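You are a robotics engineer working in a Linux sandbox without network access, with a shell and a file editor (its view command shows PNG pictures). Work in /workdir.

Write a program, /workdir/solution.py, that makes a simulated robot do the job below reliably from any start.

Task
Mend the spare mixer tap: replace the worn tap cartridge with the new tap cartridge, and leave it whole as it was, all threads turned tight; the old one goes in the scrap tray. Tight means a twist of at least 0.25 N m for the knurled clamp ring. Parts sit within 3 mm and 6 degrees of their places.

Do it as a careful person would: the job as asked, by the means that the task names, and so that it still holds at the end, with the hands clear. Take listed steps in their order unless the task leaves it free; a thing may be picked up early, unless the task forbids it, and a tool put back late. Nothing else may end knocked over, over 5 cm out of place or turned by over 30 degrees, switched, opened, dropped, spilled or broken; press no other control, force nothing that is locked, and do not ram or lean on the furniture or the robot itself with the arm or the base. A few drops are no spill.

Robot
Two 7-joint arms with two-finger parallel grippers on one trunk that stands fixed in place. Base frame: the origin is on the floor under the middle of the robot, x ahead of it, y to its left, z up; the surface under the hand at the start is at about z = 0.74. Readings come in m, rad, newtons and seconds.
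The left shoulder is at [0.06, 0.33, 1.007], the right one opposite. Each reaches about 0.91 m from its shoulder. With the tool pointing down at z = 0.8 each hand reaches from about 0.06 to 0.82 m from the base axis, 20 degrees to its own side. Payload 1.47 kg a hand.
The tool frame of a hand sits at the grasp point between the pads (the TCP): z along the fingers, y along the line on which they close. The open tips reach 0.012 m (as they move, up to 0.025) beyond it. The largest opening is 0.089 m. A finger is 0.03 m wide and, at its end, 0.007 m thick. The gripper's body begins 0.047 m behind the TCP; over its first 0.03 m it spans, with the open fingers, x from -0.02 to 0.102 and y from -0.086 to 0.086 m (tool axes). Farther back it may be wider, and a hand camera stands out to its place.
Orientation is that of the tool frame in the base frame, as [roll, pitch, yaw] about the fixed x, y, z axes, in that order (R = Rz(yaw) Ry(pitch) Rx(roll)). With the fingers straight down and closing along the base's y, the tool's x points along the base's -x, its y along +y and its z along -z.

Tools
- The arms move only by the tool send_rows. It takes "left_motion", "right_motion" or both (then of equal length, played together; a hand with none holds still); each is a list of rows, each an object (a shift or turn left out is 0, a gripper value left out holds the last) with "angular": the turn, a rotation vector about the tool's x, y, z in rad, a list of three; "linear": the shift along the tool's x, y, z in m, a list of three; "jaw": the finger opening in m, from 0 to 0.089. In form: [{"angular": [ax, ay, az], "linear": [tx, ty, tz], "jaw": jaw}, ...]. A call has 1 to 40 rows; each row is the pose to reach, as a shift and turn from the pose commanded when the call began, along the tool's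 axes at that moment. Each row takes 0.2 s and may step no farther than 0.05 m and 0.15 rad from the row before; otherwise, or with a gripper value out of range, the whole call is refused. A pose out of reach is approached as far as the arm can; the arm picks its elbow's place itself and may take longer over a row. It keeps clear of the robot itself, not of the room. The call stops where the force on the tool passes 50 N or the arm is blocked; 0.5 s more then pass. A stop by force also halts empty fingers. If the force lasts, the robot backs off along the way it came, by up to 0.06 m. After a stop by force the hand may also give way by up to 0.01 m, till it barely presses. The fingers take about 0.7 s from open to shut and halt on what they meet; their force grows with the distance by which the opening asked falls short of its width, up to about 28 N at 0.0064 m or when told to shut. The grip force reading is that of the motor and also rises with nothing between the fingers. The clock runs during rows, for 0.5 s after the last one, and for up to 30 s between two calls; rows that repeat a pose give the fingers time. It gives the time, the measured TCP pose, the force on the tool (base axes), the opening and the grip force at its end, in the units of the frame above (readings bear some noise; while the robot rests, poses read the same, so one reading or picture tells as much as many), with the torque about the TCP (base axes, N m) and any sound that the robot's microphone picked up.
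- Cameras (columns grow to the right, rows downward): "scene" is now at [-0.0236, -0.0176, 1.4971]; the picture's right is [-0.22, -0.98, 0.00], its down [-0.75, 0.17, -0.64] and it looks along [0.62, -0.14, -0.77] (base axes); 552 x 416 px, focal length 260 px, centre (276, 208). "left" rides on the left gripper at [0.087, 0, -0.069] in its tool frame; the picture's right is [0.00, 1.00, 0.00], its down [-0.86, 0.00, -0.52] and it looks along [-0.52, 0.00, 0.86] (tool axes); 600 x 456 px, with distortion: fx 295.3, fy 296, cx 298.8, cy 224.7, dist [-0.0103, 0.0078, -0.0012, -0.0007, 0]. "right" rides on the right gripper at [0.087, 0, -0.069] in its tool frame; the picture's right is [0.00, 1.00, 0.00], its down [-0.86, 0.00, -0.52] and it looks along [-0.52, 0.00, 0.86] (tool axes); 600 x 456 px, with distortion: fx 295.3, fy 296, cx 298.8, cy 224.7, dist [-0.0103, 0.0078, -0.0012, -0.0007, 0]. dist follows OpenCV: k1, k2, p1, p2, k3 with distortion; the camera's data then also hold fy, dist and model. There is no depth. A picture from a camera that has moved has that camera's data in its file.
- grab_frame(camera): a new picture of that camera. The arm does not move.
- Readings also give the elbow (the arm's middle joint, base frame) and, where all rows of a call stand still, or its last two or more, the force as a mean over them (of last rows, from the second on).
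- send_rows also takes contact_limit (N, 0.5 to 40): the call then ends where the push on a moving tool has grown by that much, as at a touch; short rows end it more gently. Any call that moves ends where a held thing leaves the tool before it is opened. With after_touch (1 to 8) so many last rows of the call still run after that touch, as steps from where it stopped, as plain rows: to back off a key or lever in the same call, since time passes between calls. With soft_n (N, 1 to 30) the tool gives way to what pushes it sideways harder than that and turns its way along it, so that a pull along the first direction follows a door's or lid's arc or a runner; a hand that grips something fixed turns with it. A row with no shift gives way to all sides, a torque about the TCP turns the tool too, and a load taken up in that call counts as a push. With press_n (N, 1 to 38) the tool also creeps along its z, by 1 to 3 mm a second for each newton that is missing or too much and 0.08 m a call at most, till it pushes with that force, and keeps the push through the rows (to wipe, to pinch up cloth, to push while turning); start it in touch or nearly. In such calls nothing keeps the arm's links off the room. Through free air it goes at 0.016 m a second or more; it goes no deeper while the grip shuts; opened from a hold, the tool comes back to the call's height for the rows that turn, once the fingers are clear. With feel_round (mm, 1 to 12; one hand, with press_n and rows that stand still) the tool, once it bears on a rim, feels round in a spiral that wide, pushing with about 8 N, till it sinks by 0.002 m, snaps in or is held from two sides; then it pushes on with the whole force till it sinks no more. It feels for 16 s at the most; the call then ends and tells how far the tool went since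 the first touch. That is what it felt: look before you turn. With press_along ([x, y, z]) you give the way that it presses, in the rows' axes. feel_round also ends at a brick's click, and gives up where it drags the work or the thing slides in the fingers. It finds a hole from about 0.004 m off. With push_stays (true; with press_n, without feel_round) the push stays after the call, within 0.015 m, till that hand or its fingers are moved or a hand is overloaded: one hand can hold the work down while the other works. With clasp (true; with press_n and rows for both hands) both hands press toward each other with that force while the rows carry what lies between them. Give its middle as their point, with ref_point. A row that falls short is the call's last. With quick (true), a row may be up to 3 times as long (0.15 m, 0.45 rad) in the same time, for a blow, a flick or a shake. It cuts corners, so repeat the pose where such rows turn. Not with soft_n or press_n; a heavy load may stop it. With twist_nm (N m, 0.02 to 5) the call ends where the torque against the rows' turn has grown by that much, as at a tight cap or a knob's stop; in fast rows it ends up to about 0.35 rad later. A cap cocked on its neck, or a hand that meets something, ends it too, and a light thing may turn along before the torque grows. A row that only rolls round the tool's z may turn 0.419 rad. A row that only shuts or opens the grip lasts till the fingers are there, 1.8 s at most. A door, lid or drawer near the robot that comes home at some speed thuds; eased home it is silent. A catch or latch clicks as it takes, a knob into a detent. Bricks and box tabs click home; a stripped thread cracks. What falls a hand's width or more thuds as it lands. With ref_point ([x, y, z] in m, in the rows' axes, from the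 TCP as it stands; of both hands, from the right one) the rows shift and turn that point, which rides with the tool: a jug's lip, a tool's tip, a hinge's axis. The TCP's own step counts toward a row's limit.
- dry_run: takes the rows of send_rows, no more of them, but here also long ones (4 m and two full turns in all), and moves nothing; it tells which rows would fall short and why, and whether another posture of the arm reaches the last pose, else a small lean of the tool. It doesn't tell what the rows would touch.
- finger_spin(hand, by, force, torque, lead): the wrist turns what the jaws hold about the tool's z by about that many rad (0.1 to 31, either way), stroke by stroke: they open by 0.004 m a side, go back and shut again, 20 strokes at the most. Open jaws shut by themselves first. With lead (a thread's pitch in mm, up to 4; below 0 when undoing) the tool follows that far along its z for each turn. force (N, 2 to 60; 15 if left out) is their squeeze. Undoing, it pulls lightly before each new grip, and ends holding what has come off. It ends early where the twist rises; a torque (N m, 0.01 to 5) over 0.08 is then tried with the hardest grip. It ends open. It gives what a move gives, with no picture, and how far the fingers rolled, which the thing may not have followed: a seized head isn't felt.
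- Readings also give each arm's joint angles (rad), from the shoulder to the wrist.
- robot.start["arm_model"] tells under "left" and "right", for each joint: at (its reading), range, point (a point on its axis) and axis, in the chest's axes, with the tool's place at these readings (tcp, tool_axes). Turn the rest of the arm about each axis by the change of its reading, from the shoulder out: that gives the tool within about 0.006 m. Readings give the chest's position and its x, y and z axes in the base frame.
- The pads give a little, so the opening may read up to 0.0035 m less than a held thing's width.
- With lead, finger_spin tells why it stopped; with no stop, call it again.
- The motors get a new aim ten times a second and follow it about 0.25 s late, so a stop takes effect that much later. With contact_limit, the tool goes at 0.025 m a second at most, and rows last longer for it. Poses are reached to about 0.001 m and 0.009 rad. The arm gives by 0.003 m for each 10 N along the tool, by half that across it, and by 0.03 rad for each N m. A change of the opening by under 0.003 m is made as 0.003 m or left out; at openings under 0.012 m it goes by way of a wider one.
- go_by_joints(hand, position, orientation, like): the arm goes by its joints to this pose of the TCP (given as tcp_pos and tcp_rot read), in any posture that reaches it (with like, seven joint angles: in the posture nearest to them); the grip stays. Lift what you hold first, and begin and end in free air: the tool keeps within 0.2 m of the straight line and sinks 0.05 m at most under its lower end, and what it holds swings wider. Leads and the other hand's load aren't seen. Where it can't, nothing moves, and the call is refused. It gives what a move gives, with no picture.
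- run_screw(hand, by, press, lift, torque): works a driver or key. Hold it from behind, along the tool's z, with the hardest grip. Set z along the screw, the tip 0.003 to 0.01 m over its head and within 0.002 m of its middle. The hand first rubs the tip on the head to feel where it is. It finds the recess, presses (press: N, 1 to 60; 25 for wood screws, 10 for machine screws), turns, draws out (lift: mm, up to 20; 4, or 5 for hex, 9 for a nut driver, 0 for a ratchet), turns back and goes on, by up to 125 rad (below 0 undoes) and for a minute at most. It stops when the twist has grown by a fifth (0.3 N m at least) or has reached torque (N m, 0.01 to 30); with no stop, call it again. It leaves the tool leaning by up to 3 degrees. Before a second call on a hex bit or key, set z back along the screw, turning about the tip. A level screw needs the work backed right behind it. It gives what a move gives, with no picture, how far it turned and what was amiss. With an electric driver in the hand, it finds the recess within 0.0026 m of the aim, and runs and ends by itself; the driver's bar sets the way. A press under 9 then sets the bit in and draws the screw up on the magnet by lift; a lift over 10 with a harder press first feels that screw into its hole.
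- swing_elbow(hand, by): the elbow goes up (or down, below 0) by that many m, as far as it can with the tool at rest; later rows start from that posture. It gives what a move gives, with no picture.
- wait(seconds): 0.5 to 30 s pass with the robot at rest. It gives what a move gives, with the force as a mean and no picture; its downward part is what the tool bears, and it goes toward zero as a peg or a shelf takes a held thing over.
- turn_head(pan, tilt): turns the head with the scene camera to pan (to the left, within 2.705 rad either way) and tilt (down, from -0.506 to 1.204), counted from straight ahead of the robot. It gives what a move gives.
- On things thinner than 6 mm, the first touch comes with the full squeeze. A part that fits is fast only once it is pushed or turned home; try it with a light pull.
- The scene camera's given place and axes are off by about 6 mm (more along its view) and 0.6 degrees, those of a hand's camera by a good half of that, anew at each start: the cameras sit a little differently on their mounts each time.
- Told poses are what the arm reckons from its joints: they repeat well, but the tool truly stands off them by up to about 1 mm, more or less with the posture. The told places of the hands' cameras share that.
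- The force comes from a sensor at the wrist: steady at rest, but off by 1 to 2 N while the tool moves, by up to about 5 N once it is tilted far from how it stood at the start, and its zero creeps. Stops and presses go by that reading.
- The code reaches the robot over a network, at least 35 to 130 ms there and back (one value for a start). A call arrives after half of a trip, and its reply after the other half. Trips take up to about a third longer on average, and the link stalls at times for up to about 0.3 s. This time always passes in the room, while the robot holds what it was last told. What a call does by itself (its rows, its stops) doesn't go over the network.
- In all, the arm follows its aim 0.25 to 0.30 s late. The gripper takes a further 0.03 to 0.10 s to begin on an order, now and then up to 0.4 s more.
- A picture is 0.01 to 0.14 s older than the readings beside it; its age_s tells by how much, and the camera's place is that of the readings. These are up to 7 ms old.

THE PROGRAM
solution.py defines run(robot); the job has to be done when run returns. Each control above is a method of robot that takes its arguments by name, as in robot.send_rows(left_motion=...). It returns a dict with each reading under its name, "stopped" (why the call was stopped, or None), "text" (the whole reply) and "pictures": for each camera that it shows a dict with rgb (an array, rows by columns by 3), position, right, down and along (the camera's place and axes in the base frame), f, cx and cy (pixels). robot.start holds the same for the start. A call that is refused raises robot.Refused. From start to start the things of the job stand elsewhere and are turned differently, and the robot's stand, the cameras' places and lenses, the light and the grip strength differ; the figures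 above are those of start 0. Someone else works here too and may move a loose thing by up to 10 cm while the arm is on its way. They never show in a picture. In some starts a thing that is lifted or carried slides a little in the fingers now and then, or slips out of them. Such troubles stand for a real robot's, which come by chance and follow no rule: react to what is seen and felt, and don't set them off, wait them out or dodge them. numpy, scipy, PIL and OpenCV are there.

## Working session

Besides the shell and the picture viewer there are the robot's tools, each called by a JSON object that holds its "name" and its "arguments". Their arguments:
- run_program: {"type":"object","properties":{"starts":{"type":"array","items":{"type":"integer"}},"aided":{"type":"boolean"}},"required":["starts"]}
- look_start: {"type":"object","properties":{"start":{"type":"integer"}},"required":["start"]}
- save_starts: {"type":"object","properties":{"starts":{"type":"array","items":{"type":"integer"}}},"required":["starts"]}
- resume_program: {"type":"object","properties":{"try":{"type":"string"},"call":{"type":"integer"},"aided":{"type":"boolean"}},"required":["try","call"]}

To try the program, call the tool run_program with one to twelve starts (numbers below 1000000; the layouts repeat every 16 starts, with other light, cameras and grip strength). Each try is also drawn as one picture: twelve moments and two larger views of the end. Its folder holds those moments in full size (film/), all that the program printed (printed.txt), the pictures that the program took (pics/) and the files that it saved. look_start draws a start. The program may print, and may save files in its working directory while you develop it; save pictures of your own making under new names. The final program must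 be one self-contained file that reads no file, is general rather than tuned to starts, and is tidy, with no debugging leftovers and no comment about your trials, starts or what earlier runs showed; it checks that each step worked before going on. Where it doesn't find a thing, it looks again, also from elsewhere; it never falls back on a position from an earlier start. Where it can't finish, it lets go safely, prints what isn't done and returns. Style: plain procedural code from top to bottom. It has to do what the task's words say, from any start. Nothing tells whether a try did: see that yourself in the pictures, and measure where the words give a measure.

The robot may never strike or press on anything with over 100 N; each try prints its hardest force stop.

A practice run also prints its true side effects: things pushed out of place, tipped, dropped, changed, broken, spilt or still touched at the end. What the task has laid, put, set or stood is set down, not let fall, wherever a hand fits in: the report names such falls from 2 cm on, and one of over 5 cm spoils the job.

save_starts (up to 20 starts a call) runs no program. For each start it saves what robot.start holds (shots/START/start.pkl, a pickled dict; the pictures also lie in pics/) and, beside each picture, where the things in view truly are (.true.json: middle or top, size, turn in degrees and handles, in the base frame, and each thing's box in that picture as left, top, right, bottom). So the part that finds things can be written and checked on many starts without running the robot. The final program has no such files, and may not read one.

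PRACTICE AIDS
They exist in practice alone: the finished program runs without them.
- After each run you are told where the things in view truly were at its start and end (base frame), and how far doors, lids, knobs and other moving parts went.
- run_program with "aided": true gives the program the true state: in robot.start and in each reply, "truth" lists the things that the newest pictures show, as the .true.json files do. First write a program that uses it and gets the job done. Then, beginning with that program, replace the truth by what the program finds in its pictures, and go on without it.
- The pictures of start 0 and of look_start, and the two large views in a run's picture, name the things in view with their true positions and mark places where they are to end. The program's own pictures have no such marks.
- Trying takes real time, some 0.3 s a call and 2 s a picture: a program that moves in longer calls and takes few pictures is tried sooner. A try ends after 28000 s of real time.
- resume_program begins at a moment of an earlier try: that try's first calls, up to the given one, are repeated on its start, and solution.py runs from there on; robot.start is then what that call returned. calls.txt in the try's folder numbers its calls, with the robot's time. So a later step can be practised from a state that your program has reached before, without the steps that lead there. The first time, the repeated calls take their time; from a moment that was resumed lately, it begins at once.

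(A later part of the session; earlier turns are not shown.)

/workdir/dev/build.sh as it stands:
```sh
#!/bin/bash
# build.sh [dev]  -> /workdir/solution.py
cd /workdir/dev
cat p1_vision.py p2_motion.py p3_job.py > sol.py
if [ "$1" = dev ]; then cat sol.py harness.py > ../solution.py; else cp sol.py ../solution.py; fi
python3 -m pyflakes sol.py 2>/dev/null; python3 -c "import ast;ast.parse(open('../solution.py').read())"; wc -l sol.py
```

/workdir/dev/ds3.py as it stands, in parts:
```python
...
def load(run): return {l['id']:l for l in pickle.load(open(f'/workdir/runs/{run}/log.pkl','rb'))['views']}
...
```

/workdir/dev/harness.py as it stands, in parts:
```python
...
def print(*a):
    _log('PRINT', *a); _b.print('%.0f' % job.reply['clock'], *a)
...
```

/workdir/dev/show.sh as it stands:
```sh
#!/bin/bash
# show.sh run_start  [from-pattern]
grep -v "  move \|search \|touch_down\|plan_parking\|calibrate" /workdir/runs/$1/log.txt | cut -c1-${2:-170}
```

```bash
cd /workdir/dev; cat p1_vision.py
```

```text
"""Replace the cartridge of the spare mixer tap.

The hand cameras find each thing by fitting the outline of a simple solid model to the picture.
One hand takes the parts off and parks them on the table, swaps the cartridge and puts the parts
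back in reverse order. Every step is checked by sight or touch and repeated where it failed.

Lengths are in metres and angles in radians, except where a table says millimetres.
The pose of a thing is [x, y, z, yaw, roll] of the middle of its foot; roll is 0 when it stands.
"""
from contextlib import suppress
from itertools import product
from types import SimpleNamespace

import cv2
import numpy as np
from scipy.optimize import least_squares
from scipy.spatial import cKDTree
from scipy.spatial.transform import Rotation

TABLE = 0.74  # height of the table
SAFE = 0.97  # a height at which the TCP passes over everything
MARGIN = 0.011  # how much wider than a part the jaws open to reach round it
TWISTS = (0.38, 0.38, 0.38, 0.33, 0.30)  # N m asked of the clamp ring, call by call; 0.25 counts as tight
QUARTER = np.pi / 2

# What is known as the job goes on; begin() fills it in.
job = SimpleNamespace()


class Setback(Exception):
    """A step went wrong in a way that another try may mend."""


# ---------------------------------------------------------------- models

def drum(radius, low, high, bore=0, taper=0, x=0, y=0):
    """An upright cylinder or tube, given in millimetres."""
    return "drum", np.array([x, y, radius, bore, low, high, taper]) / 1000


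def box(x0, x1, y0, y1, z0, z1):
    """A block, given in millimetres."""
    return "box", np.array([x0, y0, z0, x1, y1, z1]) / 1000


def raised(shape, height):
    """The same solids, higher up."""
    return [(kind, a + height * np.array([0, 0, 1, 0, 0, 1] if kind == "box" else [0, 0, 0, 0, 1, 1, 0]))
            for kind, a in shape]


CARTRIDGE = [drum(12.6, 0, 36), drum(8.1, 36, 56.5), box(-4.7, 4.7, -4.7, 4.7, 56.5, 73.5),
             box(12, 16.3, -2.5, 2.5, 14, 25)]
PLATE = [box(-60.2, 60.2, -40.5, 40.5, 0, 22.7), box(-85, -60, -40.5, 40.5, 0, 1.5),
         box(60, 85, -40.5, 40.5, 0, 1.5)]
RIVETS = [drum(4.5, 1.5, 3.8, x=x, y=y) for x in (-73.6, 73.6) for y in (-26.3, 26.3)]

# SHAPES are fitted to the pictures; BULKS are what the hand has to keep clear of.
SHAPES = {
    "handle": [drum(20, 0, 24.5, taper=1.8), box(18, 78, -7.2, 7.2, 16, 24), box(-5, 5, -5, 5, 0, 1)],
    "cover": [drum(24.2, 0, 36, bore=21.5), drum(24.2, 36, 38.5, bore=9.8)],
    "stop ring": [drum(14, 0, 4.5, bore=9)],
    "clamp ring": [drum(20.7, 0, 21.3, bore=17), drum(20.7, 21.3, 23.5, bore=9)],
    "washer": [drum(14.6, 0, 4.3, bore=9)],
    "worn cartridge": CARTRIDGE,
    "new cartridge": CARTRIDGE,
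    "tray": [box(-45, 45, -45, 45, 0, 22)],
    "tap": PLATE + RIVETS + [drum(28.3, 22.7, 28), drum(23.1, 28, 95)],
}
BULKS = {
    **SHAPES,
    "tap": PLATE + [drum(25, 0, 134), drum(8, 134, 160), box(20, 70, -9, 9, 48, 83), box(70, 128, -9, 9, 65, 97),
                    drum(9, 58, 85, x=138)],
    "tray": [box(-45, 45, -45, 45, 0, 4), box(-45, -41, -45, 45, 0, 22), box(41, 45, -45, 45, 0, 22),
             box(-45, 45, -45, -41, 0, 22), box(-45, 45, 41, 45, 0, 22)],
}

# width: what the jaws meet. hold: how far above the foot the finger tips grip. seat and top: the heights
# of foot and top on the tap. span: the opening with which the finger tips land on that top.
PARTS = {
    "handle": SimpleNamespace(width=0.040, hold=0.005, seat=0.874, top=0.901, span=0.020),
    "cover": SimpleNamespace(width=0.048, hold=0.013, seat=0.835, top=0.874, span=0.030),
    "stop ring": SimpleNamespace(width=0.027, hold=0.001, seat=0.863, top=0.869, span=0.021),
    "clamp ring": SimpleNamespace(width=0.041, hold=0.004, seat=0.839, top=0.863, span=0.031),
    "washer": SimpleNamespace(width=0.0285, hold=0.001, seat=0.855, top=0.860, span=0.021),
    "worn cartridge": SimpleNamespace(width=0.009, hold=0.060, seat=0.819, top=0.893, span=0.0),
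    "new cartridge": SimpleNamespace(width=0.009, hold=0.060, seat=0.819, top=0.893, span=0.0),
}

# The rolls, in degrees, at which a thing may come to rest. The flat rings are alike on both sides.
FLAT = ("stop ring", "washer")
ROLLS = {"handle": (0, 90, 180, 270), "cover": (0, 90, 180), "stop ring": (0, 55, 90), "clamp ring": (0, 90, 180),
         "washer": (0, 55, 90), "worn cartridge": (0, 90), "new cartridge": (0, 90), "tray": (0,)}

# Ranges of log(red / green), log(blue / green) and log(brightness), counted from the table's.
COLOURS = {
    "table": [(-0.10, 0.07), (-0.12, 0.08), (-1.3, 1.0)],
    "silver": [(0.08, 0.30), (0.04, 0.26), (-0.6, 2.0)],
    "black": [(0.06, 0.28), (0.04, 0.26), (-3.0, -0.15)],
    "red": [(0.42, 2.0), (-0.12, 0.26), (-3.0, 2.0)],
    "yellow": [(0.08, 0.60), (-3.0, -0.2), (-3.0, 2.0)],
    "glare": [(0.05, 0.30), (-0.3, 0.2), (0.4, 2.0)],
    "brown": [(0.21, 0.55), (-0.45, 0.03), (-3.0, 0.2)],
    "blue": [(-1.0, -0.06), (0.38, 2.0), (-3.0, 2.0)],
    "slate": [(-0.14, 0.10), (0.20, 0.44), (-1.5, 0.3)],
}
PAINT = {"handle": ["black"], "cover": ["silver"], "stop ring": ["red"], "clamp ring": ["yellow", "glare"],
         "washer": ["silver"], "worn cartridge": ["brown"], "new cartridge": ["blue"], "tray": ["yellow"],
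         "tap": ["slate"]}


def wrap(angle, centre=0):
    return centre + (angle - centre + np.pi) % (2 * np.pi) - np.pi


def axes_of(pose):
    return Rotation.from_euler("ZX", pose[3:5]).as_matrix()


def placed(points, pose):
    return points @ axes_of(pose).T + pose[:3]


def inside(shape, points, margin=-0.0003):
    """Which of the points, given in the thing's own frame, lie within it."""
    hit = np.zeros(points.shape[:-1], bool)
    for kind, a in shape:
        if kind == "box":
            hit |= ((points > a[:3] - margin) & (points < a[3:] + margin)).all(-1)
        else:
            r, z = np.hypot(points[..., 0] - a[0], points[..., 1] - a[1]), points[..., 2]
            wall = (r < a[2] - a[6] * (z - a[4]) / (a[5] - a[4]) + margin) & ((r > a[3] - margin) | (a[3] == 0))
            hit |= wall & (z > a[4] - margin) & (z < a[5] + margin)
    return hit


def edges_of(shape, eye, step):
    """Points along the edges and the flanks that could show from the eye, and their tangents."""
    points, tangents, circles = [], [], []

    def line(a, b):
        n = int(np.linalg.norm(b - a) / step) + 1
        points.append(a + (np.arange(n)[:, None] + 0.5) / n * (b - a))
        tangents.append(np.tile((b - a) / np.linalg.norm(b - a), (n, 1)))

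    for kind, a in shape:
        if kind == "box":
            for k, i, j in ((0, 1, 2), (1, 2, 0), (2, 0, 1)):
                for di, dj in ((0, 0), (0, 3), (3, 0), (3, 3)):
                    ends = np.array([a[:3], a[3:]])
                    ends[:, i], ends[:, j] = a[i + di], a[j + dj]
                    line(*ends)
            continue
        circles += [(*a[:2], r, z) for r, z in ((a[2], a[4]), (a[2] - a[6], a[5]), (a[3], a[4]), (a[3], a[5]))]
        to_eye = eye[:2] - a[:2]
        for side in (-1, 1):
            t = np.arctan2(to_eye[1], to_eye[0]) + side * np.arccos(a[2] / max(a[2], np.linalg.norm(to_eye)))
            out = np.array([np.cos(t), np.sin(t)])
            line(np.r_[a[:2] + a[2] * out, a[4]], np.r_[a[:2] + (a[2] - a[6]) * out, a[5]])
    for x, y, r, z in circles:
        is_flush_joint = circles.count((x, y, r, z)) > 1
        t = np.linspace(0, 2 * np.pi, 0 if is_flush_joint else int(2 * np.pi * r / step), endpoint=False)
        points.append(np.c_[x + r * np.cos(t), y + r * np.sin(t), 0 * t + z])
        tangents.append(np.c_[-np.sin(t), np.cos(t), 0 * t])
    return np.vstack(points), np.vstack(tangents)


def in_sight(shape, points, eye):
    """Which of the points the thing itself does not hide from the eye."""
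    rays = (eye - points) / np.linalg.norm(eye - points, axis=1, keepdims=True)
    steps = np.r_[0.0008:0.01:0.001, 0.01:0.07:0.002, 0.07:0.16:0.006]
    return ~inside(shape, points[:, None] + steps[:, None] * rays[:, None]).any(1)


def filling(shape, step=0.003):
    """A grid of points that fills the thing."""
    rim = edges_of(shape, np.ones(3), step)[0]
    grid = np.mgrid[tuple(slice(a + 0.001, b, step) for a, b in zip(rim.min(0), rim.max(0)))].reshape(3, -1).T
    return grid[inside(shape, grid)]


def extent(name, roll=0.0):
    """The least and the greatest x, y and z of a thing that is rolled about its foot; a key does not count."""
    points = placed(edges_of(SHAPES[name][:3], np.ones(3), 0.001)[0], np.r_[0, 0, 0, 0, roll])
    return points.min(0), points.max(0)


def tip_reach(opening):
    """How far the finger tips reach beyond the TCP; they swing on an arc."""
    return np.sqrt(0.055 ** 2 - (opening / 2 - 0.0089) ** 2) - 0.030


def finger_blocks(opening):
    """The two fingers as solids in the tool's frame."""
    y, z = opening * 500, tip_reach(opening) * 1000
    steps = ((8, 16, 0), (12, 41, 16), (23, 50, 41), (42, 65, 50))
    return [box(-16, 16, *sorted((side * y, side * (y + thick))), z - far, z - near)
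            for side in (-1, 1) for thick, far, near in steps]


# ---------------------------------------------------------------- pictures

def set_mount(view, mount):
    """Correct the camera's told place by a shift and a turn in its own axes."""
    position, axes = view.told
    view.eye = position + axes.T @ mount[:3]
    view.axes = Rotation.from_rotvec(mount[3:]).as_matrix().T @ axes


def project(view, points):
    q = (points - view.eye) @ (view.lens @ view.axes).T
    return q[..., :2] / np.maximum(q[..., 2:], 1e-3)


def unproject(view, pixels, z):
    rays = np.c_[pixels, np.ones(len(pixels))] @ np.linalg.inv(view.lens @ view.axes).T
    return view.eye + rays * (z - view.eye[2]) / np.minimum(rays[:, 2:], -1e-3)


def sample(image, pixels):
    """The image's values at an array of rows of pixels; zero outside the picture."""
    return cv2.remap(image, pixels.astype(np.float32), None, cv2.INTER_LINEAR)


def make_view(picture, mount, tcp, tool_axes, opening):
    """A hand camera's picture, prepared for fitting: its colours, its edges, what the fingers hide."""
    lens = np.array([[picture["f"], 0, picture["cx"]], [0, picture["fy"], picture["cy"]], [0, 0, 1.0]])
    told = np.array(picture["position"]), np.array([picture[k] for k in ("right", "down", "along")])
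    view = SimpleNamespace(lens=lens, told=told)
    set_mount(view, mount)
    rgb = cv2.undistort(picture["rgb"], lens, np.array(picture["dist"], float))
    log = np.log(cv2.GaussianBlur(rgb.astype(np.float32), (0, 0), 0.9) + 12)

    view.clear = np.zeros(log.shape[:2], np.float32)
    view.clear[6:-6, 6:-6] = 1
    for block in finger_blocks(opening):
        corners = project(view, edges_of([block], np.ones(3), 0.002)[0] @ tool_axes.T + tcp)
        cv2.fillConvexPoly(view.clear, cv2.convexHull(corners.astype(np.int32)), 0)
    view.clear = cv2.erode(view.clear, np.ones((5, 5)))

    tint = np.dstack([log[..., 0] - log[..., 1], log[..., 2] - log[..., 1], log.mean(2)])
    green = (tint[..., 0] + tint[..., 1] < -0.17) & (np.abs(tint[..., 0] - tint[..., 1]) < 0.25)
    if green.any():
        tint = tint - np.median(tint[green], axis=0)
    view.colour = {name: view.clear * ((tint > np.array(span)[:, 0]) & (tint < np.array(span)[:, 1])).all(2)
                   for name, span in COLOURS.items()}

    mix = log - 0.6 * log.mean(2, keepdims=True)
    gx, gy = (cv2.Sobel(mix, -1, *order) * view.clear[..., None] / 8 for order in ((1, 0), (0, 1)))
    view.slope = gx, gy
    grain = np.dstack([(gx * gx - gy * gy).sum(2), 2 * (gx * gy).sum(2)])
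    view.grain = cv2.GaussianBlur(grain / ((gx * gx + gy * gy).sum(2, keepdims=True) + 0.025 ** 2), (0, 0), 1.0)
    return view


def paint_mask(view, name):
    return np.max([view.colour[colour] for colour in PAINT[name]], axis=0)


def outline(view, shape, pose):
    """The visible edge points of a thing: in its own frame, in the picture, and their normals there."""
    axes = axes_of(pose)
    eye = axes.T @ (view.eye - pose[:3])
    points, tangents = edges_of(shape, eye, np.clip(np.linalg.norm(eye) / 90, 0.0015, 0.005))
    pixels = project(view, points @ axes.T + pose[:3])
    seen = np.flatnonzero(in_sight(shape, points, eye))
    seen = seen[np.unique((pixels[seen] / 3).round() @ [1, 1e4], return_index=True)[1]]
    points, tangents, pixels = points[seen], tangents[seen], pixels[seen]
    along = project(view, (points + 0.001 * tangents) @ axes.T + pose[:3]) - pixels
    along /= np.linalg.norm(along, axis=1, keepdims=True) + 1e-9
    return points, pixels, along[:, ::-1] * [-1, 1]


def nearest_edges(view, shape, pose, reach):
    """For each visible model point, the picture's edge within about reach pixels and how clear it is."""
    points, pixels, normals = outline(view, shape, pose)
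    offsets = np.arange(-2 * reach - 1, 2 * reach + 1.01, 0.25)
    spots = pixels[:, None] + offsets[:, None] * normals[:, None]
    gx, gy = (sample(slope, spots) for slope in view.slope)
    nx, ny = normals[:, None, :1], normals[:, None, 1:]
    across = cv2.GaussianBlur(np.linalg.norm(gx * nx + gy * ny, axis=2), (7, 1), 1.5)
    net = np.maximum(across - np.linalg.norm(gx * ny - gy * nx, axis=2), 0)
    peak = (across >= np.roll(across, 1, 1)) & (across > np.roll(across, -1, 1))
    strength = peak * net / (net + 0.02)
    merit = strength * np.exp(-0.5 * (offsets / reach) ** 2)
    best = np.arange(len(points)), merit.argmax(1)
    return SimpleNamespace(points=points, normals=normals, edges=spots[best], weight=strength[best],
                           merit=merit[best], clear=sample(view.clear, pixels[None])[0])


def edge_score(views, shape, pose):
    """From 0 to 1: how well the pictures' edges bear out the pose."""
    found = [nearest_edges(view, shape, pose, 1) for view in views]
    clear = np.concatenate([f.clear for f in found])
    return np.concatenate([f.merit for f in found]).sum() / max(clear.sum(), 0.7 * len(clear))


def refine(views, shape, pose, free, reaches=(3, 2, 1.5, 1), mount=None):
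    """Fit the free entries of the pose to the edges; a given mount is fitted too, in place."""
    pose, n = np.array(pose, float), len(free)
    first_mount, spread = np.copy(mount), np.repeat([0.0015, 0.003], 3)

    def misfit(values):
        trial = pose.copy()
        trial[free] = values[:n]
        axes = axes_of(trial)
        errors = [(values[:n] - pose[free]) * 10]
        if mount is not None:
            errors.append((values[n:] - first_mount) / spread)
        for view, f in zip(views, found):
            if mount is not None:
                set_mount(view, values[n:])
            errors.append(((project(view, f.points @ axes.T + trial[:3]) - f.edges) * f.normals).sum(1) * f.weight)
        return np.concatenate(errors)

    for reach in reaches:
        found = [nearest_edges(view, shape, pose, reach) for view in views]
        start = np.r_[pose[free], [] if mount is None else mount]
        values = least_squares(misfit, start, loss="cauchy", f_scale=0.3 * reach, x_scale="jac").x
        misfit(values)
        pose[free] = values[:n]
        if mount is not None:
            mount[:] = values[n:]
    return pose


def painted_points(name, roll):
    """Points of a thing that show its colour from any side; an upright chrome wall only mirrors the table."""
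    cover = [drum(19, 3 if np.sin(roll) > 0.7 else 31, 36, bore=13)]
    points = filling(cover if name == "cover" else SHAPES[name][:1])
    return points[::len(points) // 60 + 1]


def likeness(view, name, pose, ground=None):
    """From 0 to 1: how well edges, colour and the colour of the ground around bear out the pose."""
    shape, axes = SHAPES[name], axes_of(pose)
    fill = sample(paint_mask(view, name), project(view, placed(painted_points(name, pose[4]), pose))[None]).mean()
    score = edge_score([view], shape, pose) * min(0.2 + 1.3 * fill, 1)
    if ground:
        step = 0.003 if name in ("tap", "tray") else 0.0015
        pixels = project(view, filling(shape, step) @ axes.T + pose[:3]).round().astype(int)
        blank = np.ones(view.clear.shape, np.uint8)
        blank[np.clip(pixels[:, 1], 0, len(blank) - 1), np.clip(pixels[:, 0], 0, blank.shape[1] - 1)] = 0
        gap = cv2.distanceTransform(blank, cv2.DIST_L2, 3) * np.linalg.norm(pose[:3] - view.eye) / view.lens[0, 0]
        band = (gap > 0.0035) & (gap < 0.009) & (view.clear > 0)
        open_ground = np.maximum(view.colour[ground], view.colour["table"])[band].sum() / max(band.sum(), 1)
        score *= min(1.25 * open_ground, 1)
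    return score


def search(view, name, rests, centre, radius, free, ground="table"):
    """The likeliest poses of a thing within the radius, best first. rests: its possible (z, yaw, roll)."""
    shape, mask, body = SHAPES[name], paint_mask(view, name), painted_points(name, rests[0][2])
    middle, span, tile = body.mean(0), np.ptp(body, axis=0).max(), 40
    shifts = np.mgrid[-tile // 2:tile // 2:2, -tile // 2:tile // 2:2].reshape(2, -1).T
    found = []
    for pixel in np.mgrid[tile // 2:mask.shape[1]:tile, tile // 2:mask.shape[0]:tile].reshape(2, -1).T:
        spot = unproject(view, pixel[None], rests[0][0])[0]
        scale = np.linalg.norm(spot - view.eye) / view.lens[0, 0]
        size = int(span / scale / 2) + tile // 2
        around = mask[max(pixel[1] - size, 0):pixel[1] + size, max(pixel[0] - size, 0):pixel[0] + size]
        if np.linalg.norm(spot[:2] - centre) > radius + 0.06 + tile * scale or around.sum() * scale ** 2 < 1e-4:
            continue
        for z, yaw, roll in rests:
            axes = axes_of([0, 0, 0, yaw, roll])
            places = unproject(view, pixel + shifts, z + (axes @ middle)[2]) - axes @ middle
            pose = np.r_[places[len(shifts) // 2 + tile // 4], yaw, roll]
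            fill = sample(mask, project(view, body @ axes.T + pose[:3]) + shifts[:, None]).mean(1)
            hopeful = np.flatnonzero((fill > 0.2) & (np.linalg.norm(places[:, :2] - centre, axis=1) < radius))
            if len(hopeful):
                _, pixels, n = outline(view, shape, pose)
                facing = np.c_[n[:, 0] ** 2 - n[:, 1] ** 2, 2 * n[:, 0] * n[:, 1]]
                score = (sample(view.grain, pixels + shifts[hopeful, None]) * facing).sum(2).mean(1)
                score *= np.minimum(0.4 + fill[hopeful], 1)
                found.append((score.max(), np.r_[places[hopeful[score.argmax()]], yaw, roll]))
    kept = []
    for _, pose in sorted(found, key=lambda item: -item[0]):
        if len(kept) < 12 and sum(np.linalg.norm(pose[:2] - other[:2]) < 0.05 for other in kept) < 4:
            kept.append(pose)
    kept = [refine([view], shape, pose, free) for pose in kept]
    return sorted(((likeness(view, name, pose, ground), pose) for pose in kept), key=lambda item: -item[0])
```

```bash
cd /workdir/dev; cat harness.py; ./show.sh 040_start63 150 | tail -60; sed -n 225,260p ../runs/040_start63/calls.txt | cut -c1-150
```

```text
# ---- dev harness
import builtins as _b, pickle as _pk, time as _t, traceback as _tb
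_LOG = open('log.txt', 'w', buffering=1)
_S = {'truth': {}, 'n': 0, 'pic': 0, 'views': []}
_NAME = {'tap handle': 'handle', 'tap cover': 'cover', 'heat stop ring': 'stop ring', 'knurled clamp ring': 'clamp ring', 'slip washer': 'washer', 'worn tap cartridge': 'worn cartridge', 'new tap cartridge': 'new cartridge', 'scrap tray': 'tray'}
def _f(a):
    if isinstance(a, np.ndarray) and a.ndim == 1 and a.size == 5: return '[%.1f %.1f %.1f %.0f %.0f]' % (*(a[:3] * 1000), *np.degrees(a[3:]))
    if isinstance(a, np.ndarray) and a.size < 9: return str(np.round(a, 4).tolist())
    if isinstance(a, (float, np.floating)): return '%.4f' % a
    if isinstance(a, SimpleNamespace): return getattr(a, 'name', 'v%s' % getattr(a, 'id', ''))
    if isinstance(a, (list, tuple)): return '(' + ', '.join(_f(x) for x in a[:4]) + ')' if not (a and isinstance(a[0], tuple) and isinstance(a[0][0], str)) else 'shape'
    return str(a)[:40]
def _log(*a): _b.print('%.0f #%d' % (getattr(job, 'reply', {}).get('clock', 0), _S['n']), *a, file=_LOG)
def print(*a):
    _log('PRINT', *a); _b.print('%.0f' % job.reply['clock'], *a)
def _true(name):
    t = _S['truth'].get(name)
    if t is None: return None
    c = np.array(t['centre'][:2]); a = np.radians(t['yaw'])
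    if t['tilt'] < 20:
        if 'cartridge' in name: c = c - 0.0016 * np.array([np.sin(a), -np.cos(a)]); a -= np.pi / 2
        if name == 'handle': c = c - 0.030 * np.array([np.cos(a), np.sin(a)])
    return np.r_[c, t['foot_top_z'][0], a, np.radians(t['tilt'])]
class _Proxy:
    def __init__(s, robot): s._r = robot; s.start = robot.start; s.Refused = robot.Refused
    def __getattr__(s, k):
        def call(**kw):
            r = getattr(s._r, k)(**kw); _S['n'] += 1
            if k == 'grab_frame':
                _S['truth'] = {_NAME[t['name']]: t for t in r.get('truth', []) if t['name'] in _NAME}
                _S['pic'] += 1
                _S['views'].append({'id': _S['pic'], 'call': _S['n'], 'hand': job.hand.name, 'mount': job.hand.mount.copy(), 'truth': r.get('truth', []), 'pic': r['pictures'][kw['camera']], 'places': {n: p.copy() for n, p in job.places.items()}, 'r': {a: b for a, b in job.reply.items() if a not in ('pictures', 'truth', 'arm_model')}})
                return r
            extra = [l[:170] for l in r['text'].split('\n') if not l.startswith(('clock', 'left_', 'right_', 'chest', 'head', 'left joints', 'right joints', 'stops so', 'strokes')) and 'as much as was asked' not in l]
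            if extra: _log('   >>', ' | '.join(extra))
            if any(o in kw for o in ('press_n', 'feel_round')): _log('   press', {a: b for a, b in kw.items() if 'motion' not in a}, r[job.hand.name + '_tcp_pos'], r[job.hand.name + '_ft_force'])
            return r
        return call
_depth = [0]
def _wrap(name, after=None):
    fn = globals()[name]
    def w(*a, **k):
        t0 = _t.process_time(); _depth[0] += 1
        try: out = fn(*a, **k)
        finally: _depth[0] -= 1
        dt = _t.process_time() - t0
        _log(' ' * _depth[0] + name, *[_f(x) for x in a], '->', _f(out), after(a, k, out) if after else '', '(%.1fs)' % dt if dt > 1.5 else '')
        return out
    w.__name__ = name; globals()[name] = w
def _err(name, pose):
    t = _true(name)
    return '' if t is None or pose is None else 'ERR ' + _f(np.r_[pose[:3] - t[:3], wrap(pose[3] - t[3]), t[4]])
_mv = make_view
def make_view(*a):
    v = _mv(*a); v.id = _S['pic']; return v
_search = search
def search(view, name, *a):
    out = _search(view, name, *a); _log('      search', name, 'v%d' % view.id, [(round(float(s), 2), _f(p)) for s, p in out[:1]], [round(float(s), 2) for s, p in out[1:] if np.linalg.norm(p[:2] - out[0][1][:2]) > 0.03][:1]); return out
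_move = move
def move(goal, *a, **k):
    out = _move(goal, *a, **k); d = here() - goal; d[3] = wrap(d[3])
    _log('        move', _f(np.array(goal)), k.get('contact_limit', ''), 'touch' if out else '', 'off', _f(d), 'F', reading('ft_force').tolist(), 'w', reading('gripper_width')); return out
for _n in ('straighten', 'drag', 'hand_over', 'inspect', 'feel_top', 'touch_down', 'plan_grasp', 'plan_parking', 'key_side', 'take_off', 'put_on', 'tighten', 'unscrew'): _wrap(_n)
_wrap('calibrate', lambda a, k, o: 'mount %s score %.2f' % (np.round(job.hand.mount * 1000, 1), edge_score(o[1], a[0], o[0])))
_wrap('locate', lambda a, k, o: _f(job.places[a[0]]) + _err(a[0], job.places[a[0]]))
_wrap('recheck', lambda a, k, o: 'v%d ' % _S['pic'] + _f(job.places[a[0]]) + _err(a[0], job.places[a[0]]))
_wrap('lift', lambda a, k, o: 'offset %s' % np.round(tool_axes(job.held.grasp).T @ (a[1][:3] - job.held.grasp[:3]) * 1000, 1))
_run = run
def run(robot):
    try: _run(_Proxy(robot))
    except Exception: _log(_tb.format_exc()); _b.print(_tb.format_exc()[-600:])
    _pk.dump({'views': _S['views'], 'free': np.packbits(job.free)}, open('log.pkl', 'wb'))
740 #324  locate washer -> None [622.2 144.2 751.8 453 70]ERR [-2.8 0.2 15.8 2 90] (19.7s)
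740 #324  plan_grasp washer [648.6 -29.7 855.0 270 0] False -> (left, (1.5708, 0, -0.0000, False), park)  
752 #327  straighten -> None  
767 #332  recheck washer -> None v70 [622.2 144.2 751.8 453 70]ERR [-2.8 0.2 15.8 2 90] 
770 #334 PRINT put on washer: something was in the way
782 #337   straighten -> None  
796 #345   inspect washer [650.2 3.4 774.7 334 55] -> None  (6.2s)
840 #362   inspect washer [626.4 143.2 752.0 460 55] -> [621.7 143.8 753.9 448 69]  (1.8s)
840 #362  locate washer -> None [621.7 143.8 753.9 448 69]ERR [-3.3 -0.2 17.9 -3 90] (18.8s)
848 #365  locate cover -> None [529.9 61.2 740.0 270 0]ERR [-1.1 0.2 0.0 0 0] 
848 #365  plan_grasp washer [648.6 -29.7 855.0 270 0] False -> (left, (1.5708, 0, -0.0360, False), park)  
856 #367  straighten -> None  
871 #372  recheck washer -> None v83 [621.7 143.8 753.9 448 69]ERR [-3.3 -0.2 17.9 -3 90] 
878 #375 PRINT put on washer: the jaws closed to 0 mm
890 #379   straighten -> None  
905 #387   inspect washer [652.4 1.8 774.7 340 55] -> None  (5.9s)
948 #404   inspect washer [625.3 143.9 752.0 472 55] -> [622.0 144.1 752.0 452 70]  (1.8s)
948 #404  locate washer -> None [622.0 144.1 752.0 452 70]ERR [-3.0 0.1 16.0 1 90] (17.5s)
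956 #407  locate cover -> None [530.0 61.4 740.0 270 0]ERR [-1.0 0.4 0.0 0 0] 
956 #407  plan_grasp washer [648.6 -29.7 855.0 270 0] False -> (right, (1.5708, 0.3500, -0.0000, False), drag)  
966 #410    >> right hand out of reach, approached as far as the arm can: row 6 (row 6: the arm is stretched; short by 0.005 m and 0.0 rad)
967 #411    >> right hand out of reach, approached as far as the arm can: row 12 (row 12: the arm is stretched; short by 0.003 m and 0.0 rad)
970 #412    >> right hand out of reach, approached as far as the arm can: row 7 (row 7: the arm is stretched; short by 0.003 m and 0.0 rad)
973 #412  drag washer -> None  
990 #421   inspect washer [634.0 -4.0 774.7 384 55] -> None  (6.2s)
1057 #444   inspect washer [626.3 143.9 752.0 463 55] -> [621.7 143.6 754.8 451 69]  (1.8s)
1057 #444  locate washer -> None [621.7 143.6 754.8 451 69]ERR [-3.3 -0.4 18.8 0 90] (27.9s)
1057 #444  plan_grasp washer [648.6 -29.7 855.0 270 0] True -> (left, (1.5708, 0, -0.0000, False), park)  
1069 #447  straighten -> None  
1083 #452  recheck washer -> None v109 [621.7 143.6 754.8 451 69]ERR [-3.3 -0.4 18.8 0 90] 
1086 #454 PRINT put on washer: something was in the way
1097 #457   straighten -> None  
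1113 #465   inspect washer [650.0 2.4 774.7 338 55] -> None  (6.3s)
1157 #482   inspect washer [626.2 142.6 752.0 462 55] -> [621.8 144.0 755.5 447 69]  (1.6s)
1157 #482  locate washer -> None [621.8 144.0 755.5 447 69]ERR [-3.2 -0.0 19.5 -4 90] (17.8s)
1165 #485  locate cover -> None [529.9 61.5 740.0 270 0]ERR [-1.1 0.5 0.0 0 0] 
1165 #485  plan_grasp washer [648.6 -29.7 855.0 270 0] False -> (left, (1.5708, 0, -0.0360, False), park)  
1173 #487  straighten -> None  
1187 #492  recheck washer -> None v122 [621.8 144.0 755.5 447 69]ERR [-3.2 -0.0 19.5 -4 90] 
1193 #495 PRINT put on washer: the jaws closed to 0 mm
1205 #499   straighten -> None  
1220 #507   inspect washer [652.3 2.1 774.7 336 55] -> None  (6.0s)
1263 #524   inspect washer [626.1 143.2 752.0 464 55] -> [621.8 143.7 755.3 452 69]  (1.9s)
1263 #524  locate washer -> None [621.8 143.7 755.3 452 69]ERR [-3.2 -0.3 19.3 1 90] (18.1s)
1271 #527  locate cover -> None [530.0 61.5 740.0 270 0]ERR [-1.0 0.5 0.0 0 0] 
1271 #527  plan_grasp washer [648.6 -29.7 855.0 270 0] False -> (right, (1.5708, 0.3500, -0.0000, False), drag)  
1281 #530    >> right hand out of reach, approached as far as the arm can: row 6 (row 6: the arm is stretched; short by 0.006 m and 0.0 rad)
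1283 #531    >> right hand out of reach, approached as far as the arm can: row 14 (row 14: the arm is stretched; short by 0.003 m and 0.0 rad)
1288 #532    >> right hand out of reach, approached as far as the arm can: row 6 (row 6: the arm is stretched; short by 0.003 m and 0.0 rad)
1290 #533    >> right hand out of reach, approached as far as the arm can: row 1 (row 1: the arm is stretched; short by 0.0 m and 0.0 rad)
1290 #533    press {'press_n': 4} [0.6147, 0.1371, 0.7987] [-0.1, 0.2, -0.5]
1291 #533  drag washer -> None  
1307 #542   inspect washer [632.8 -5.4 774.7 396 55] -> None  (6.1s)
1372 #565   inspect washer [626.1 144.4 752.0 464 55] -> [621.8 143.8 755.4 451 69]  (1.5s)
1372 #565  locate washer -> None [621.8 143.8 755.4 451 69]ERR [-3.2 -0.2 19.4 0 90] (26.3s)
1372 #565  plan_grasp washer [648.6 -29.7 855.0 270 0] True -> (left, (1.5708, 0, -0.0000, False), park)  
1384 #568  straighten -> None  
1398 #573  recheck washer -> None v148 [621.8 143.8 755.4 451 69]ERR [-3.2 -0.2 19.4 0 90] 
1402 #575 PRINT put on washer: something was in the way
1410 #577 PRINT Not done: put on washer, put on clamp ring, put on stop ring, put on cover, put on handle, throw out
225 495.7 s grab_frame
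226 497.3 s send_rows
227 502.7 s send_rows
228 505.1 s send_rows
229 505.2 s grab_frame
230 506.7 s send_rows
231 509.1 s send_rows
232 510.7 s send_rows
233 510.7 s grab_frame
234 513.9 s send_rows
235 516.3 s send_rows
236 518.6 s send_rows
237 519.5 s send_rows
238 520.9 s send_rows
239 521.7 s send_rows
240 522.5 s send_rows
241 525.7 s send_rows
242 528.8 s send_rows
243 530.4 s send_rows
244 531.4 s send_rows
245 532.2 s send_rows
246 532.2 s grab_frame
247 541.8 s send_rows
248 542.8 s send_rows
249 542.8 s grab_frame
250 552.4 s send_rows
251 553.4 s send_rows
252 553.5 s grab_frame
253 563.1 s send_rows
254 564.1 s send_rows
255 564.2 s grab_frame
256 574.1 s send_rows
257 575.1 s send_rows
258 575.2 s grab_frame
259 583.2 s send_rows
260 584.2 s send_rows
```

```bash
cd /workdir/dev; python3 - <<'E'
import pickle
for r in ('040_start63','040_start65'):
    P=pickle.load(open(f'/workdir/runs/{r}/log.pkl','rb'))
    print(r,[(v['id'],v['call'],list(v['places'])) for v in P['views'] if 34<=v['id']<=38])
E
grep -n PRINT ../runs/040_start63/log.txt | head -3;  grep -n PRINT ../runs/040_start65/log.txt | head -3
```

```text
040_start63 [(34, 225, ['tap', 'tray', 'handle', 'cover', 'stop ring', 'clamp ring', 'washer', 'worn cartridge']), (35, 229, ['tap', 'tray', 'handle', 'cover', 'stop ring', 'clamp ring', 'washer', 'worn cartridge']), (36, 233, ['tap', 'tray', 'handle', 'cover', 'stop ring', 'clamp ring', 'washer', 'worn cartridge']), (37, 246, ['tap', 'tray', 'handle', 'cover', 'stop ring', 'clamp ring', 'worn cartridge']), (38, 249, ['tap', 'tray', 'handle', 'cover', 'stop ring', 'clamp ring', 'worn cartridge'])]
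040_start65 [(34, 226, ['tap', 'tray', 'handle', 'cover', 'stop ring', 'clamp ring', 'washer', 'worn cartridge']), (35, 230, ['tap', 'tray', 'handle', 'cover', 'stop ring', 'clamp ring', 'washer', 'worn cartridge']), (36, 242, ['tap', 'tray', 'handle', 'cover', 'stop ring', 'clamp ring', 'worn cartridge']), (37, 244, ['tap', 'tray', 'handle', 'cover', 'stop ring', 'clamp ring', 'worn cartridge']), (38, 246, ['tap', 'tray', 'handle', 'cover', 'stop ring', 'clamp ring', 'worn cartridge'])]
276:519 #236 PRINT put on washer: it slipped out of the fingers
522:770 #334 PRINT put on washer: something was in the way
602:878 #375 PRINT put on washer: the jaws closed to 0 mm
258:505 #232 PRINT put on washer: it slipped out of the fingers
343:592 #273 PRINT put on washer: it is no longer where it was
418:706 #316 PRINT put on washer: it is no longer where it was
```

```bash
cd /workdir/dev; ./build.sh dev; python3 mkresume.py 040_start63 37 'job.first_felt[0.901]=0.0; job.lost_at=reading("tcp_pos"); job.places.pop("washer",None); [persist(put_on,n) for n in ("washer","clamp ring")]; persist(let_go); persist(withdraw)'; tail -12 ../solution.py | cut -c1-200; sed -n 270,280p ../runs/040_start63/log.txt | cut -c1-170
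```

```text
1232 sol.py
call 246
    except Exception: _log(_tb.format_exc()); _b.print(_tb.format_exc()[-600:])
    _pk.dump({'views': _S['views'], 'free': np.packbits(job.free)}, open('log.pkl', 'wb'))

def _job(robot):
    import zlib, base64
    job.robot, job.reply, job.held, job.first_felt, job.failed_grasps, job.setbacks = robot, robot.start, None, {}, [], 0
    job.free = np.unpackbits(np.frombuffer(zlib.decompress(base64.b64decode(b'eJzt3bGO5Egdx/EazUpDxGyIRFD7CBAhIidIPAIhAa9AgASSfYCAgODeAN6AjUFivVrEJkgbIZAIzqMLNjnpegHpPIynC3e7bVeV/79eu6dtV838Klh1z2eq3e
    job.places = {n: np.array(p) for n, p in {'tap': [0.6486424286263341, -0.029707557402555772, 0.74, 4.72007336330424, 0.0], 'tray': [0.543493624292415, -0.20141992689417185, 0.74, 4.718973795866677
    job.hands = [SimpleNamespace(name=n, side=s, error=0.0, mount=np.array({'left': [0.0, 0.0, 0.0, 0.0, 0.0, 0.0], 'right': [0.00039294904747819994, -0.0008090016370880866, 0.006354506264867582, 0.00
    job.worker = job.hands[int(job.places['tap'][1] < 0)]; job.hand = job.hands[1]; job.lost_at = job.places['tap']
    job.first_felt[0.901]=0.0; job.lost_at=reading("tcp_pos"); job.places.pop("washer",None); [persist(put_on,n) for n in ("washer","clamp ring")]; persist(let_go); persist(withdraw)
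_run = _job
507 #230         move [499.6 136.8 800.7 270 0] 6  off [-0.3 -0.5 -0.5 -0 -0] F [0.2, 0.2, 0.3] w 0.0428
509 #231         move [499.6 136.8 765.7 270 0] 4  off [0.9 0.6 -0.3 -0 0] F [0.2, 0.3, 0.2] w 0.0428
514 #234         move [500.4 137.4 800.5 -90 0] 10  off [-0.5 0.2 0.6 0 -0] F [0.2, 0.2, 0.2] w 0.0285
514 #234  lift washer [499.5 136.0 740.0 270 0] -> None offset [-1.5 -0.9 25.5] 
516 #235         move [499.9 137.6 933.5 -90 0]   off [-0.2 -0.7 -0.1 0 0] F [0.3, 0.3, -0.1] w 0.0285
516 #236    >> heard: thud | stopped in row 8 (right hand): the held thing left the tool; the commanded pose is now the measured one
519 #236 PRINT put on washer: it slipped out of the fingers
521 #238         move [644.9 -23.8 970.0 -90 0]   off [0.5 0.0 0.1 0 0] F [0.3, 0.4, 0.1] w 0.014
522 #239         move [648.6 -29.7 960.0 -90 0]   off [-0.2 -0.4 0.0 -0 0] F [0.3, 0.4, 0.2] w 0.0208
526 #241         move [648.6 -29.7 897.0 -90 0] 4  off [-0.1 -0.5 0.6 -0 -0] F [0.6, 0.5, 0.2] w 0.0208
529 #242         move [648.6 -29.7 875.0 -90 0] 3 touch off [0.4 0.4 4.3 0 -0] F [0.6, 0.2, 0.6] w 0.0208
```

{"name": "resume_program", "arguments": {"try": "040_start63", "call": 236, "aided": true}}

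```text
start 63: the program ran to its end; ended at 895 s after 128 calls; force stops 0; side effects: none; picture: runs/041_start63/film.png
truly, at the start (base frame, m): new tap cartridge middle [0.605, 0.104, 0.777], turned 54.0 degrees; tap handle middle [0.65, -0.06, 0.887], turned -90.0 degrees; tap cover middle [0.65, -0.03, 0.854], turned -90.0 degrees; tap scrap top [0.545, -0.205, 0.744], turned -90.0 degrees; scrap tray middle [0.545, -0.205, 0.751], turned -90.0 degrees; valve knob middle [0.53, 0.215, 0.751], turned -90.0 degrees
truly, at the end (base frame, m): new tap cartridge middle [0.649, -0.03, 0.856], turned -89.0 degrees; slip washer middle [0.65, -0.03, 0.857], turned 150.0 degrees; heat stop ring middle [0.471, -0.074, 0.743], turned -90.0 degrees; tap handle middle [0.531, -0.059, 0.753], turned -90.0 degrees; knurled clamp ring middle [0.65, -0.03, 0.851], turned -85.0 degrees; tap cover middle [0.531, 0.061, 0.759], turned -90.0 degrees; worn tap cartridge middle [0.544, -0.204, 0.781], turned -90.0 degrees; tap scrap top [0.545, -0.205, 0.744], turned -90.0 degrees; swivel spout middle [0.522, 0.36, 0.815], turned -90.0 degrees; housing seal middle [0.545, 0.425, 0.758], turned -90.0 degrees; carbon cartridge middle [0.57, 0.285, 0.78], turned -90.0 degrees
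```

```bash
cd /workdir/dev; ./show.sh 041_start63 170 | head -60
```

```text
529 #6  feel_top washer -> -0.0057  
603 #30   inspect washer [625.8 143.9 754.6 270 90] -> [626.4 144.2 754.6 272 90]  (2.6s)
603 #30  locate washer -> None [626.4 144.2 754.6 272 90]ERR [1.4 0.2 18.6 -179 90] (33.4s)
606 #32  locate washer -> None [621.7 144.4 754.6 454 90]ERR [-3.3 0.4 18.6 3 90] 
606 #32  plan_grasp washer [648.6 -29.7 855.0 270 0] False -> (right, (1.5708, 0.3500, -0.0000, False), drag)  
622 #37    >> right hand out of reach, approached as far as the arm can: row 5 (row 5: the arm is stretched; short by 0.002 m and 0.0 rad)
622 #37    press {'press_n': 4} [0.6136, 0.1389, 0.7718] [0.0, -0.4, 0.2]
623 #37  drag washer -> None  
641 #46   inspect washer [641.5 143.5 740.0 270 0] -> [642.1 143.0 740.0 270 0]  (2.8s)
641 #46  locate washer -> None [642.1 143.0 740.0 270 0]ERR [-0.9 1.0 0.0 120 180] (5.8s)
641 #46  plan_grasp washer [648.6 -29.7 855.0 270 0] True -> (left, (3.1416, 0, -0.0000, False), park)  
654 #49  straighten -> None  
665 #53  recheck washer -> None v15 [642.1 143.0 740.0 270 0]ERR [-0.9 1.0 0.0 120 180] 
673 #57  lift washer [642.1 143.0 740.0 270 0] -> None offset [ 0.4  0.  25.7] 
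698 #67   straighten -> None  
710 #75   inspect washer [498.2 135.2 740.0 270 0] -> [498.7 134.2 740.0 270 0]  (2.6s)
710 #75  locate washer -> None [498.7 134.2 740.0 270 0] (3.2s)
710 #75  plan_grasp washer [648.6 -29.7 855.0 270 0] True -> (right, (0.0000, 0, -0.0000, False), place)  
727 #80  recheck washer -> None v20 [498.2 135.3 740.0 270 0] 
735 #85  lift washer [497.3 134.6 740.0 270 0] -> None offset [-0.6 -0.7 25.7] 
761 #98  feel_top washer 15 -> 0.0000  
761 #98 put_on washer -> None  (44.9s)
764 #101  locate clamp ring -> None [454.8 1.7 740.0 270 0]ERR [-1.2 0.7 0.0 -22 0] 
764 #101  plan_grasp clamp ring [648.6 -29.7 839.0 270 0] False -> (right, (0.0000, 0, -0.0000, False), place)  
774 #105  recheck clamp ring -> None v23 [454.5 0.7 740.0 270 0]ERR [-1.5 -0.3 0.0 -22 0] 
783 #110  lift clamp ring [454.2 0.2 740.0 270 0] -> None offset [-1.8 -0.7 28.1] 
796 #119    >> fingers rolled: 19.268 | stopped: the twist at the wrist rose to the torque asked for
871 #119  tighten -> None  
889 #126  feel_top clamp ring 15 -> 0.0000  
889 #126 put_on clamp ring -> None  (1.5s)
```

```bash
cd /workdir/dev; ./build.sh dev; python3 mkresume.py 040_start65 36 'job.first_felt[0.901]=0.0; job.lost_at=reading("tcp_pos"); job.places.pop("washer",None); [persist(put_on,n) for n in ("washer",)]; persist(let_go); persist(withdraw)'
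```

```text
1232 sol.py
call 242
```

{"name": "resume_program", "arguments": {"try": "040_start65", "call": 232, "aided": true}}

```text
start 65: the program ran to its end; ended at 737 s after 94 calls; force stops 0; side effects: none; picture: runs/042_start65/film.png
truly, at the start (base frame, m): new tap cartridge middle [0.582, 0.121, 0.777], turned -150.0 degrees; tap handle middle [0.7, 0.09, 0.887], turned -90.0 degrees; tap cover middle [0.7, 0.12, 0.854], turned -90.0 degrees; tap scrap top [0.574, 0.224, 0.744], turned 78.0 degrees; scrap tray middle [0.574, 0.224, 0.751], turned 78.0 degrees; valve knob middle [0.58, 0.365, 0.751], turned -90.0 degrees; swivel spout middle [0.572, 0.51, 0.815], turned -90.0 degrees; carbon cartridge middle [0.62, 0.435, 0.78], turned -90.0 degrees; sediment cartridge middle [0.665, 0.365, 0.78], turned -90.0 degrees
truly, at the end (base frame, m): new tap cartridge middle [0.699, 0.12, 0.856], turned -91.0 degrees; slip washer middle [0.7, 0.119, 0.857], turned 1.0 degrees; heat stop ring middle [0.53, 0.0, 0.743], turned -90.0 degrees; tap handle middle [0.59, 0.015, 0.753], turned -90.0 degrees; knurled clamp ring middle [0.455, 0.149, 0.752], turned 157.0 degrees; tap cover middle [0.501, 0.075, 0.759], turned -90.0 degrees; worn tap cartridge middle [0.573, 0.224, 0.781], turned -90.0 degrees; tap scrap top [0.574, 0.224, 0.744], turned 78.0 degrees
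```

```bash
cd /workdir/dev; ./show.sh 042_start65 170 | head -60; ./build.sh dev
```

```text
517 #6  feel_top washer -> -0.0047  
531 #15   inspect washer [695.6 -48.8 754.6 418 90] -> [695.5 -48.0 754.6 421 90]  (2.7s)
531 #15  locate washer -> None [695.5 -48.0 754.6 421 90]ERR [-1.5 1.0 19.6 -1 90] (4.9s)
540 #18  locate washer -> None [695.6 -48.7 754.6 421 90]ERR [-1.4 0.3 19.6 -1 90] 
540 #18  plan_grasp washer [700.2 120.3 855.0 270 0] False -> (right, (-1.5708, 0, 0.0000, False), drag)  
548 #20  straighten -> None  
568 #26    press {'press_n': 4} [0.7255, -0.0496, 0.768] [-1.0, 0.3, 3.0]
573 #26  drag washer -> None  
587 #30   straighten -> None  
598 #38   inspect washer [746.0 -58.3 740.0 270 0] -> [746.2 -57.9 740.0 270 0]  (2.9s)
598 #38  locate washer -> None [746.2 -57.9 740.0 270 0]ERR [1.2 0.1 0.0 -92 180] (3.6s)
598 #38  plan_grasp washer [700.2 120.3 855.0 270 0] True -> (right, (3.1416, -0.3500, -0.0000, False), park)  
612 #41  straighten -> None  
619 #43    >> right hand out of reach, approached as far as the arm can: row 5 (row 5: the arm is stretched; short by 0.006 m and 0.07 rad)
630 #46  recheck washer -> None v10 [746.2 -57.9 740.0 270 0]ERR [1.2 0.1 0.0 -92 180] 
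638 #50  lift washer [746.2 -57.9 740.0 270 0] -> None offset [ 9.9 -0.3 27.3] 
670 #61   straighten -> None  
681 #69   inspect washer [575.4 -89.4 740.0 270 0] -> [575.6 -89.2 740.0 270 0]  (2.4s)
681 #69  locate washer -> None [575.6 -89.2 740.0 270 0] (3.0s)
681 #69  plan_grasp washer [700.2 120.3 855.0 270 0] True -> (left, (3.1416, 0, -0.0000, False), place)  
698 #74  recheck washer -> None v15 [575.2 -89.3 740.0 270 0] 
706 #79  lift washer [575.6 -88.8 740.0 270 0] -> None offset [-0.6  0.  25.7] 
732 #92  feel_top washer 15 -> 0.0000  
732 #92 put_on washer -> None  (14.0s)
1232 sol.py
```

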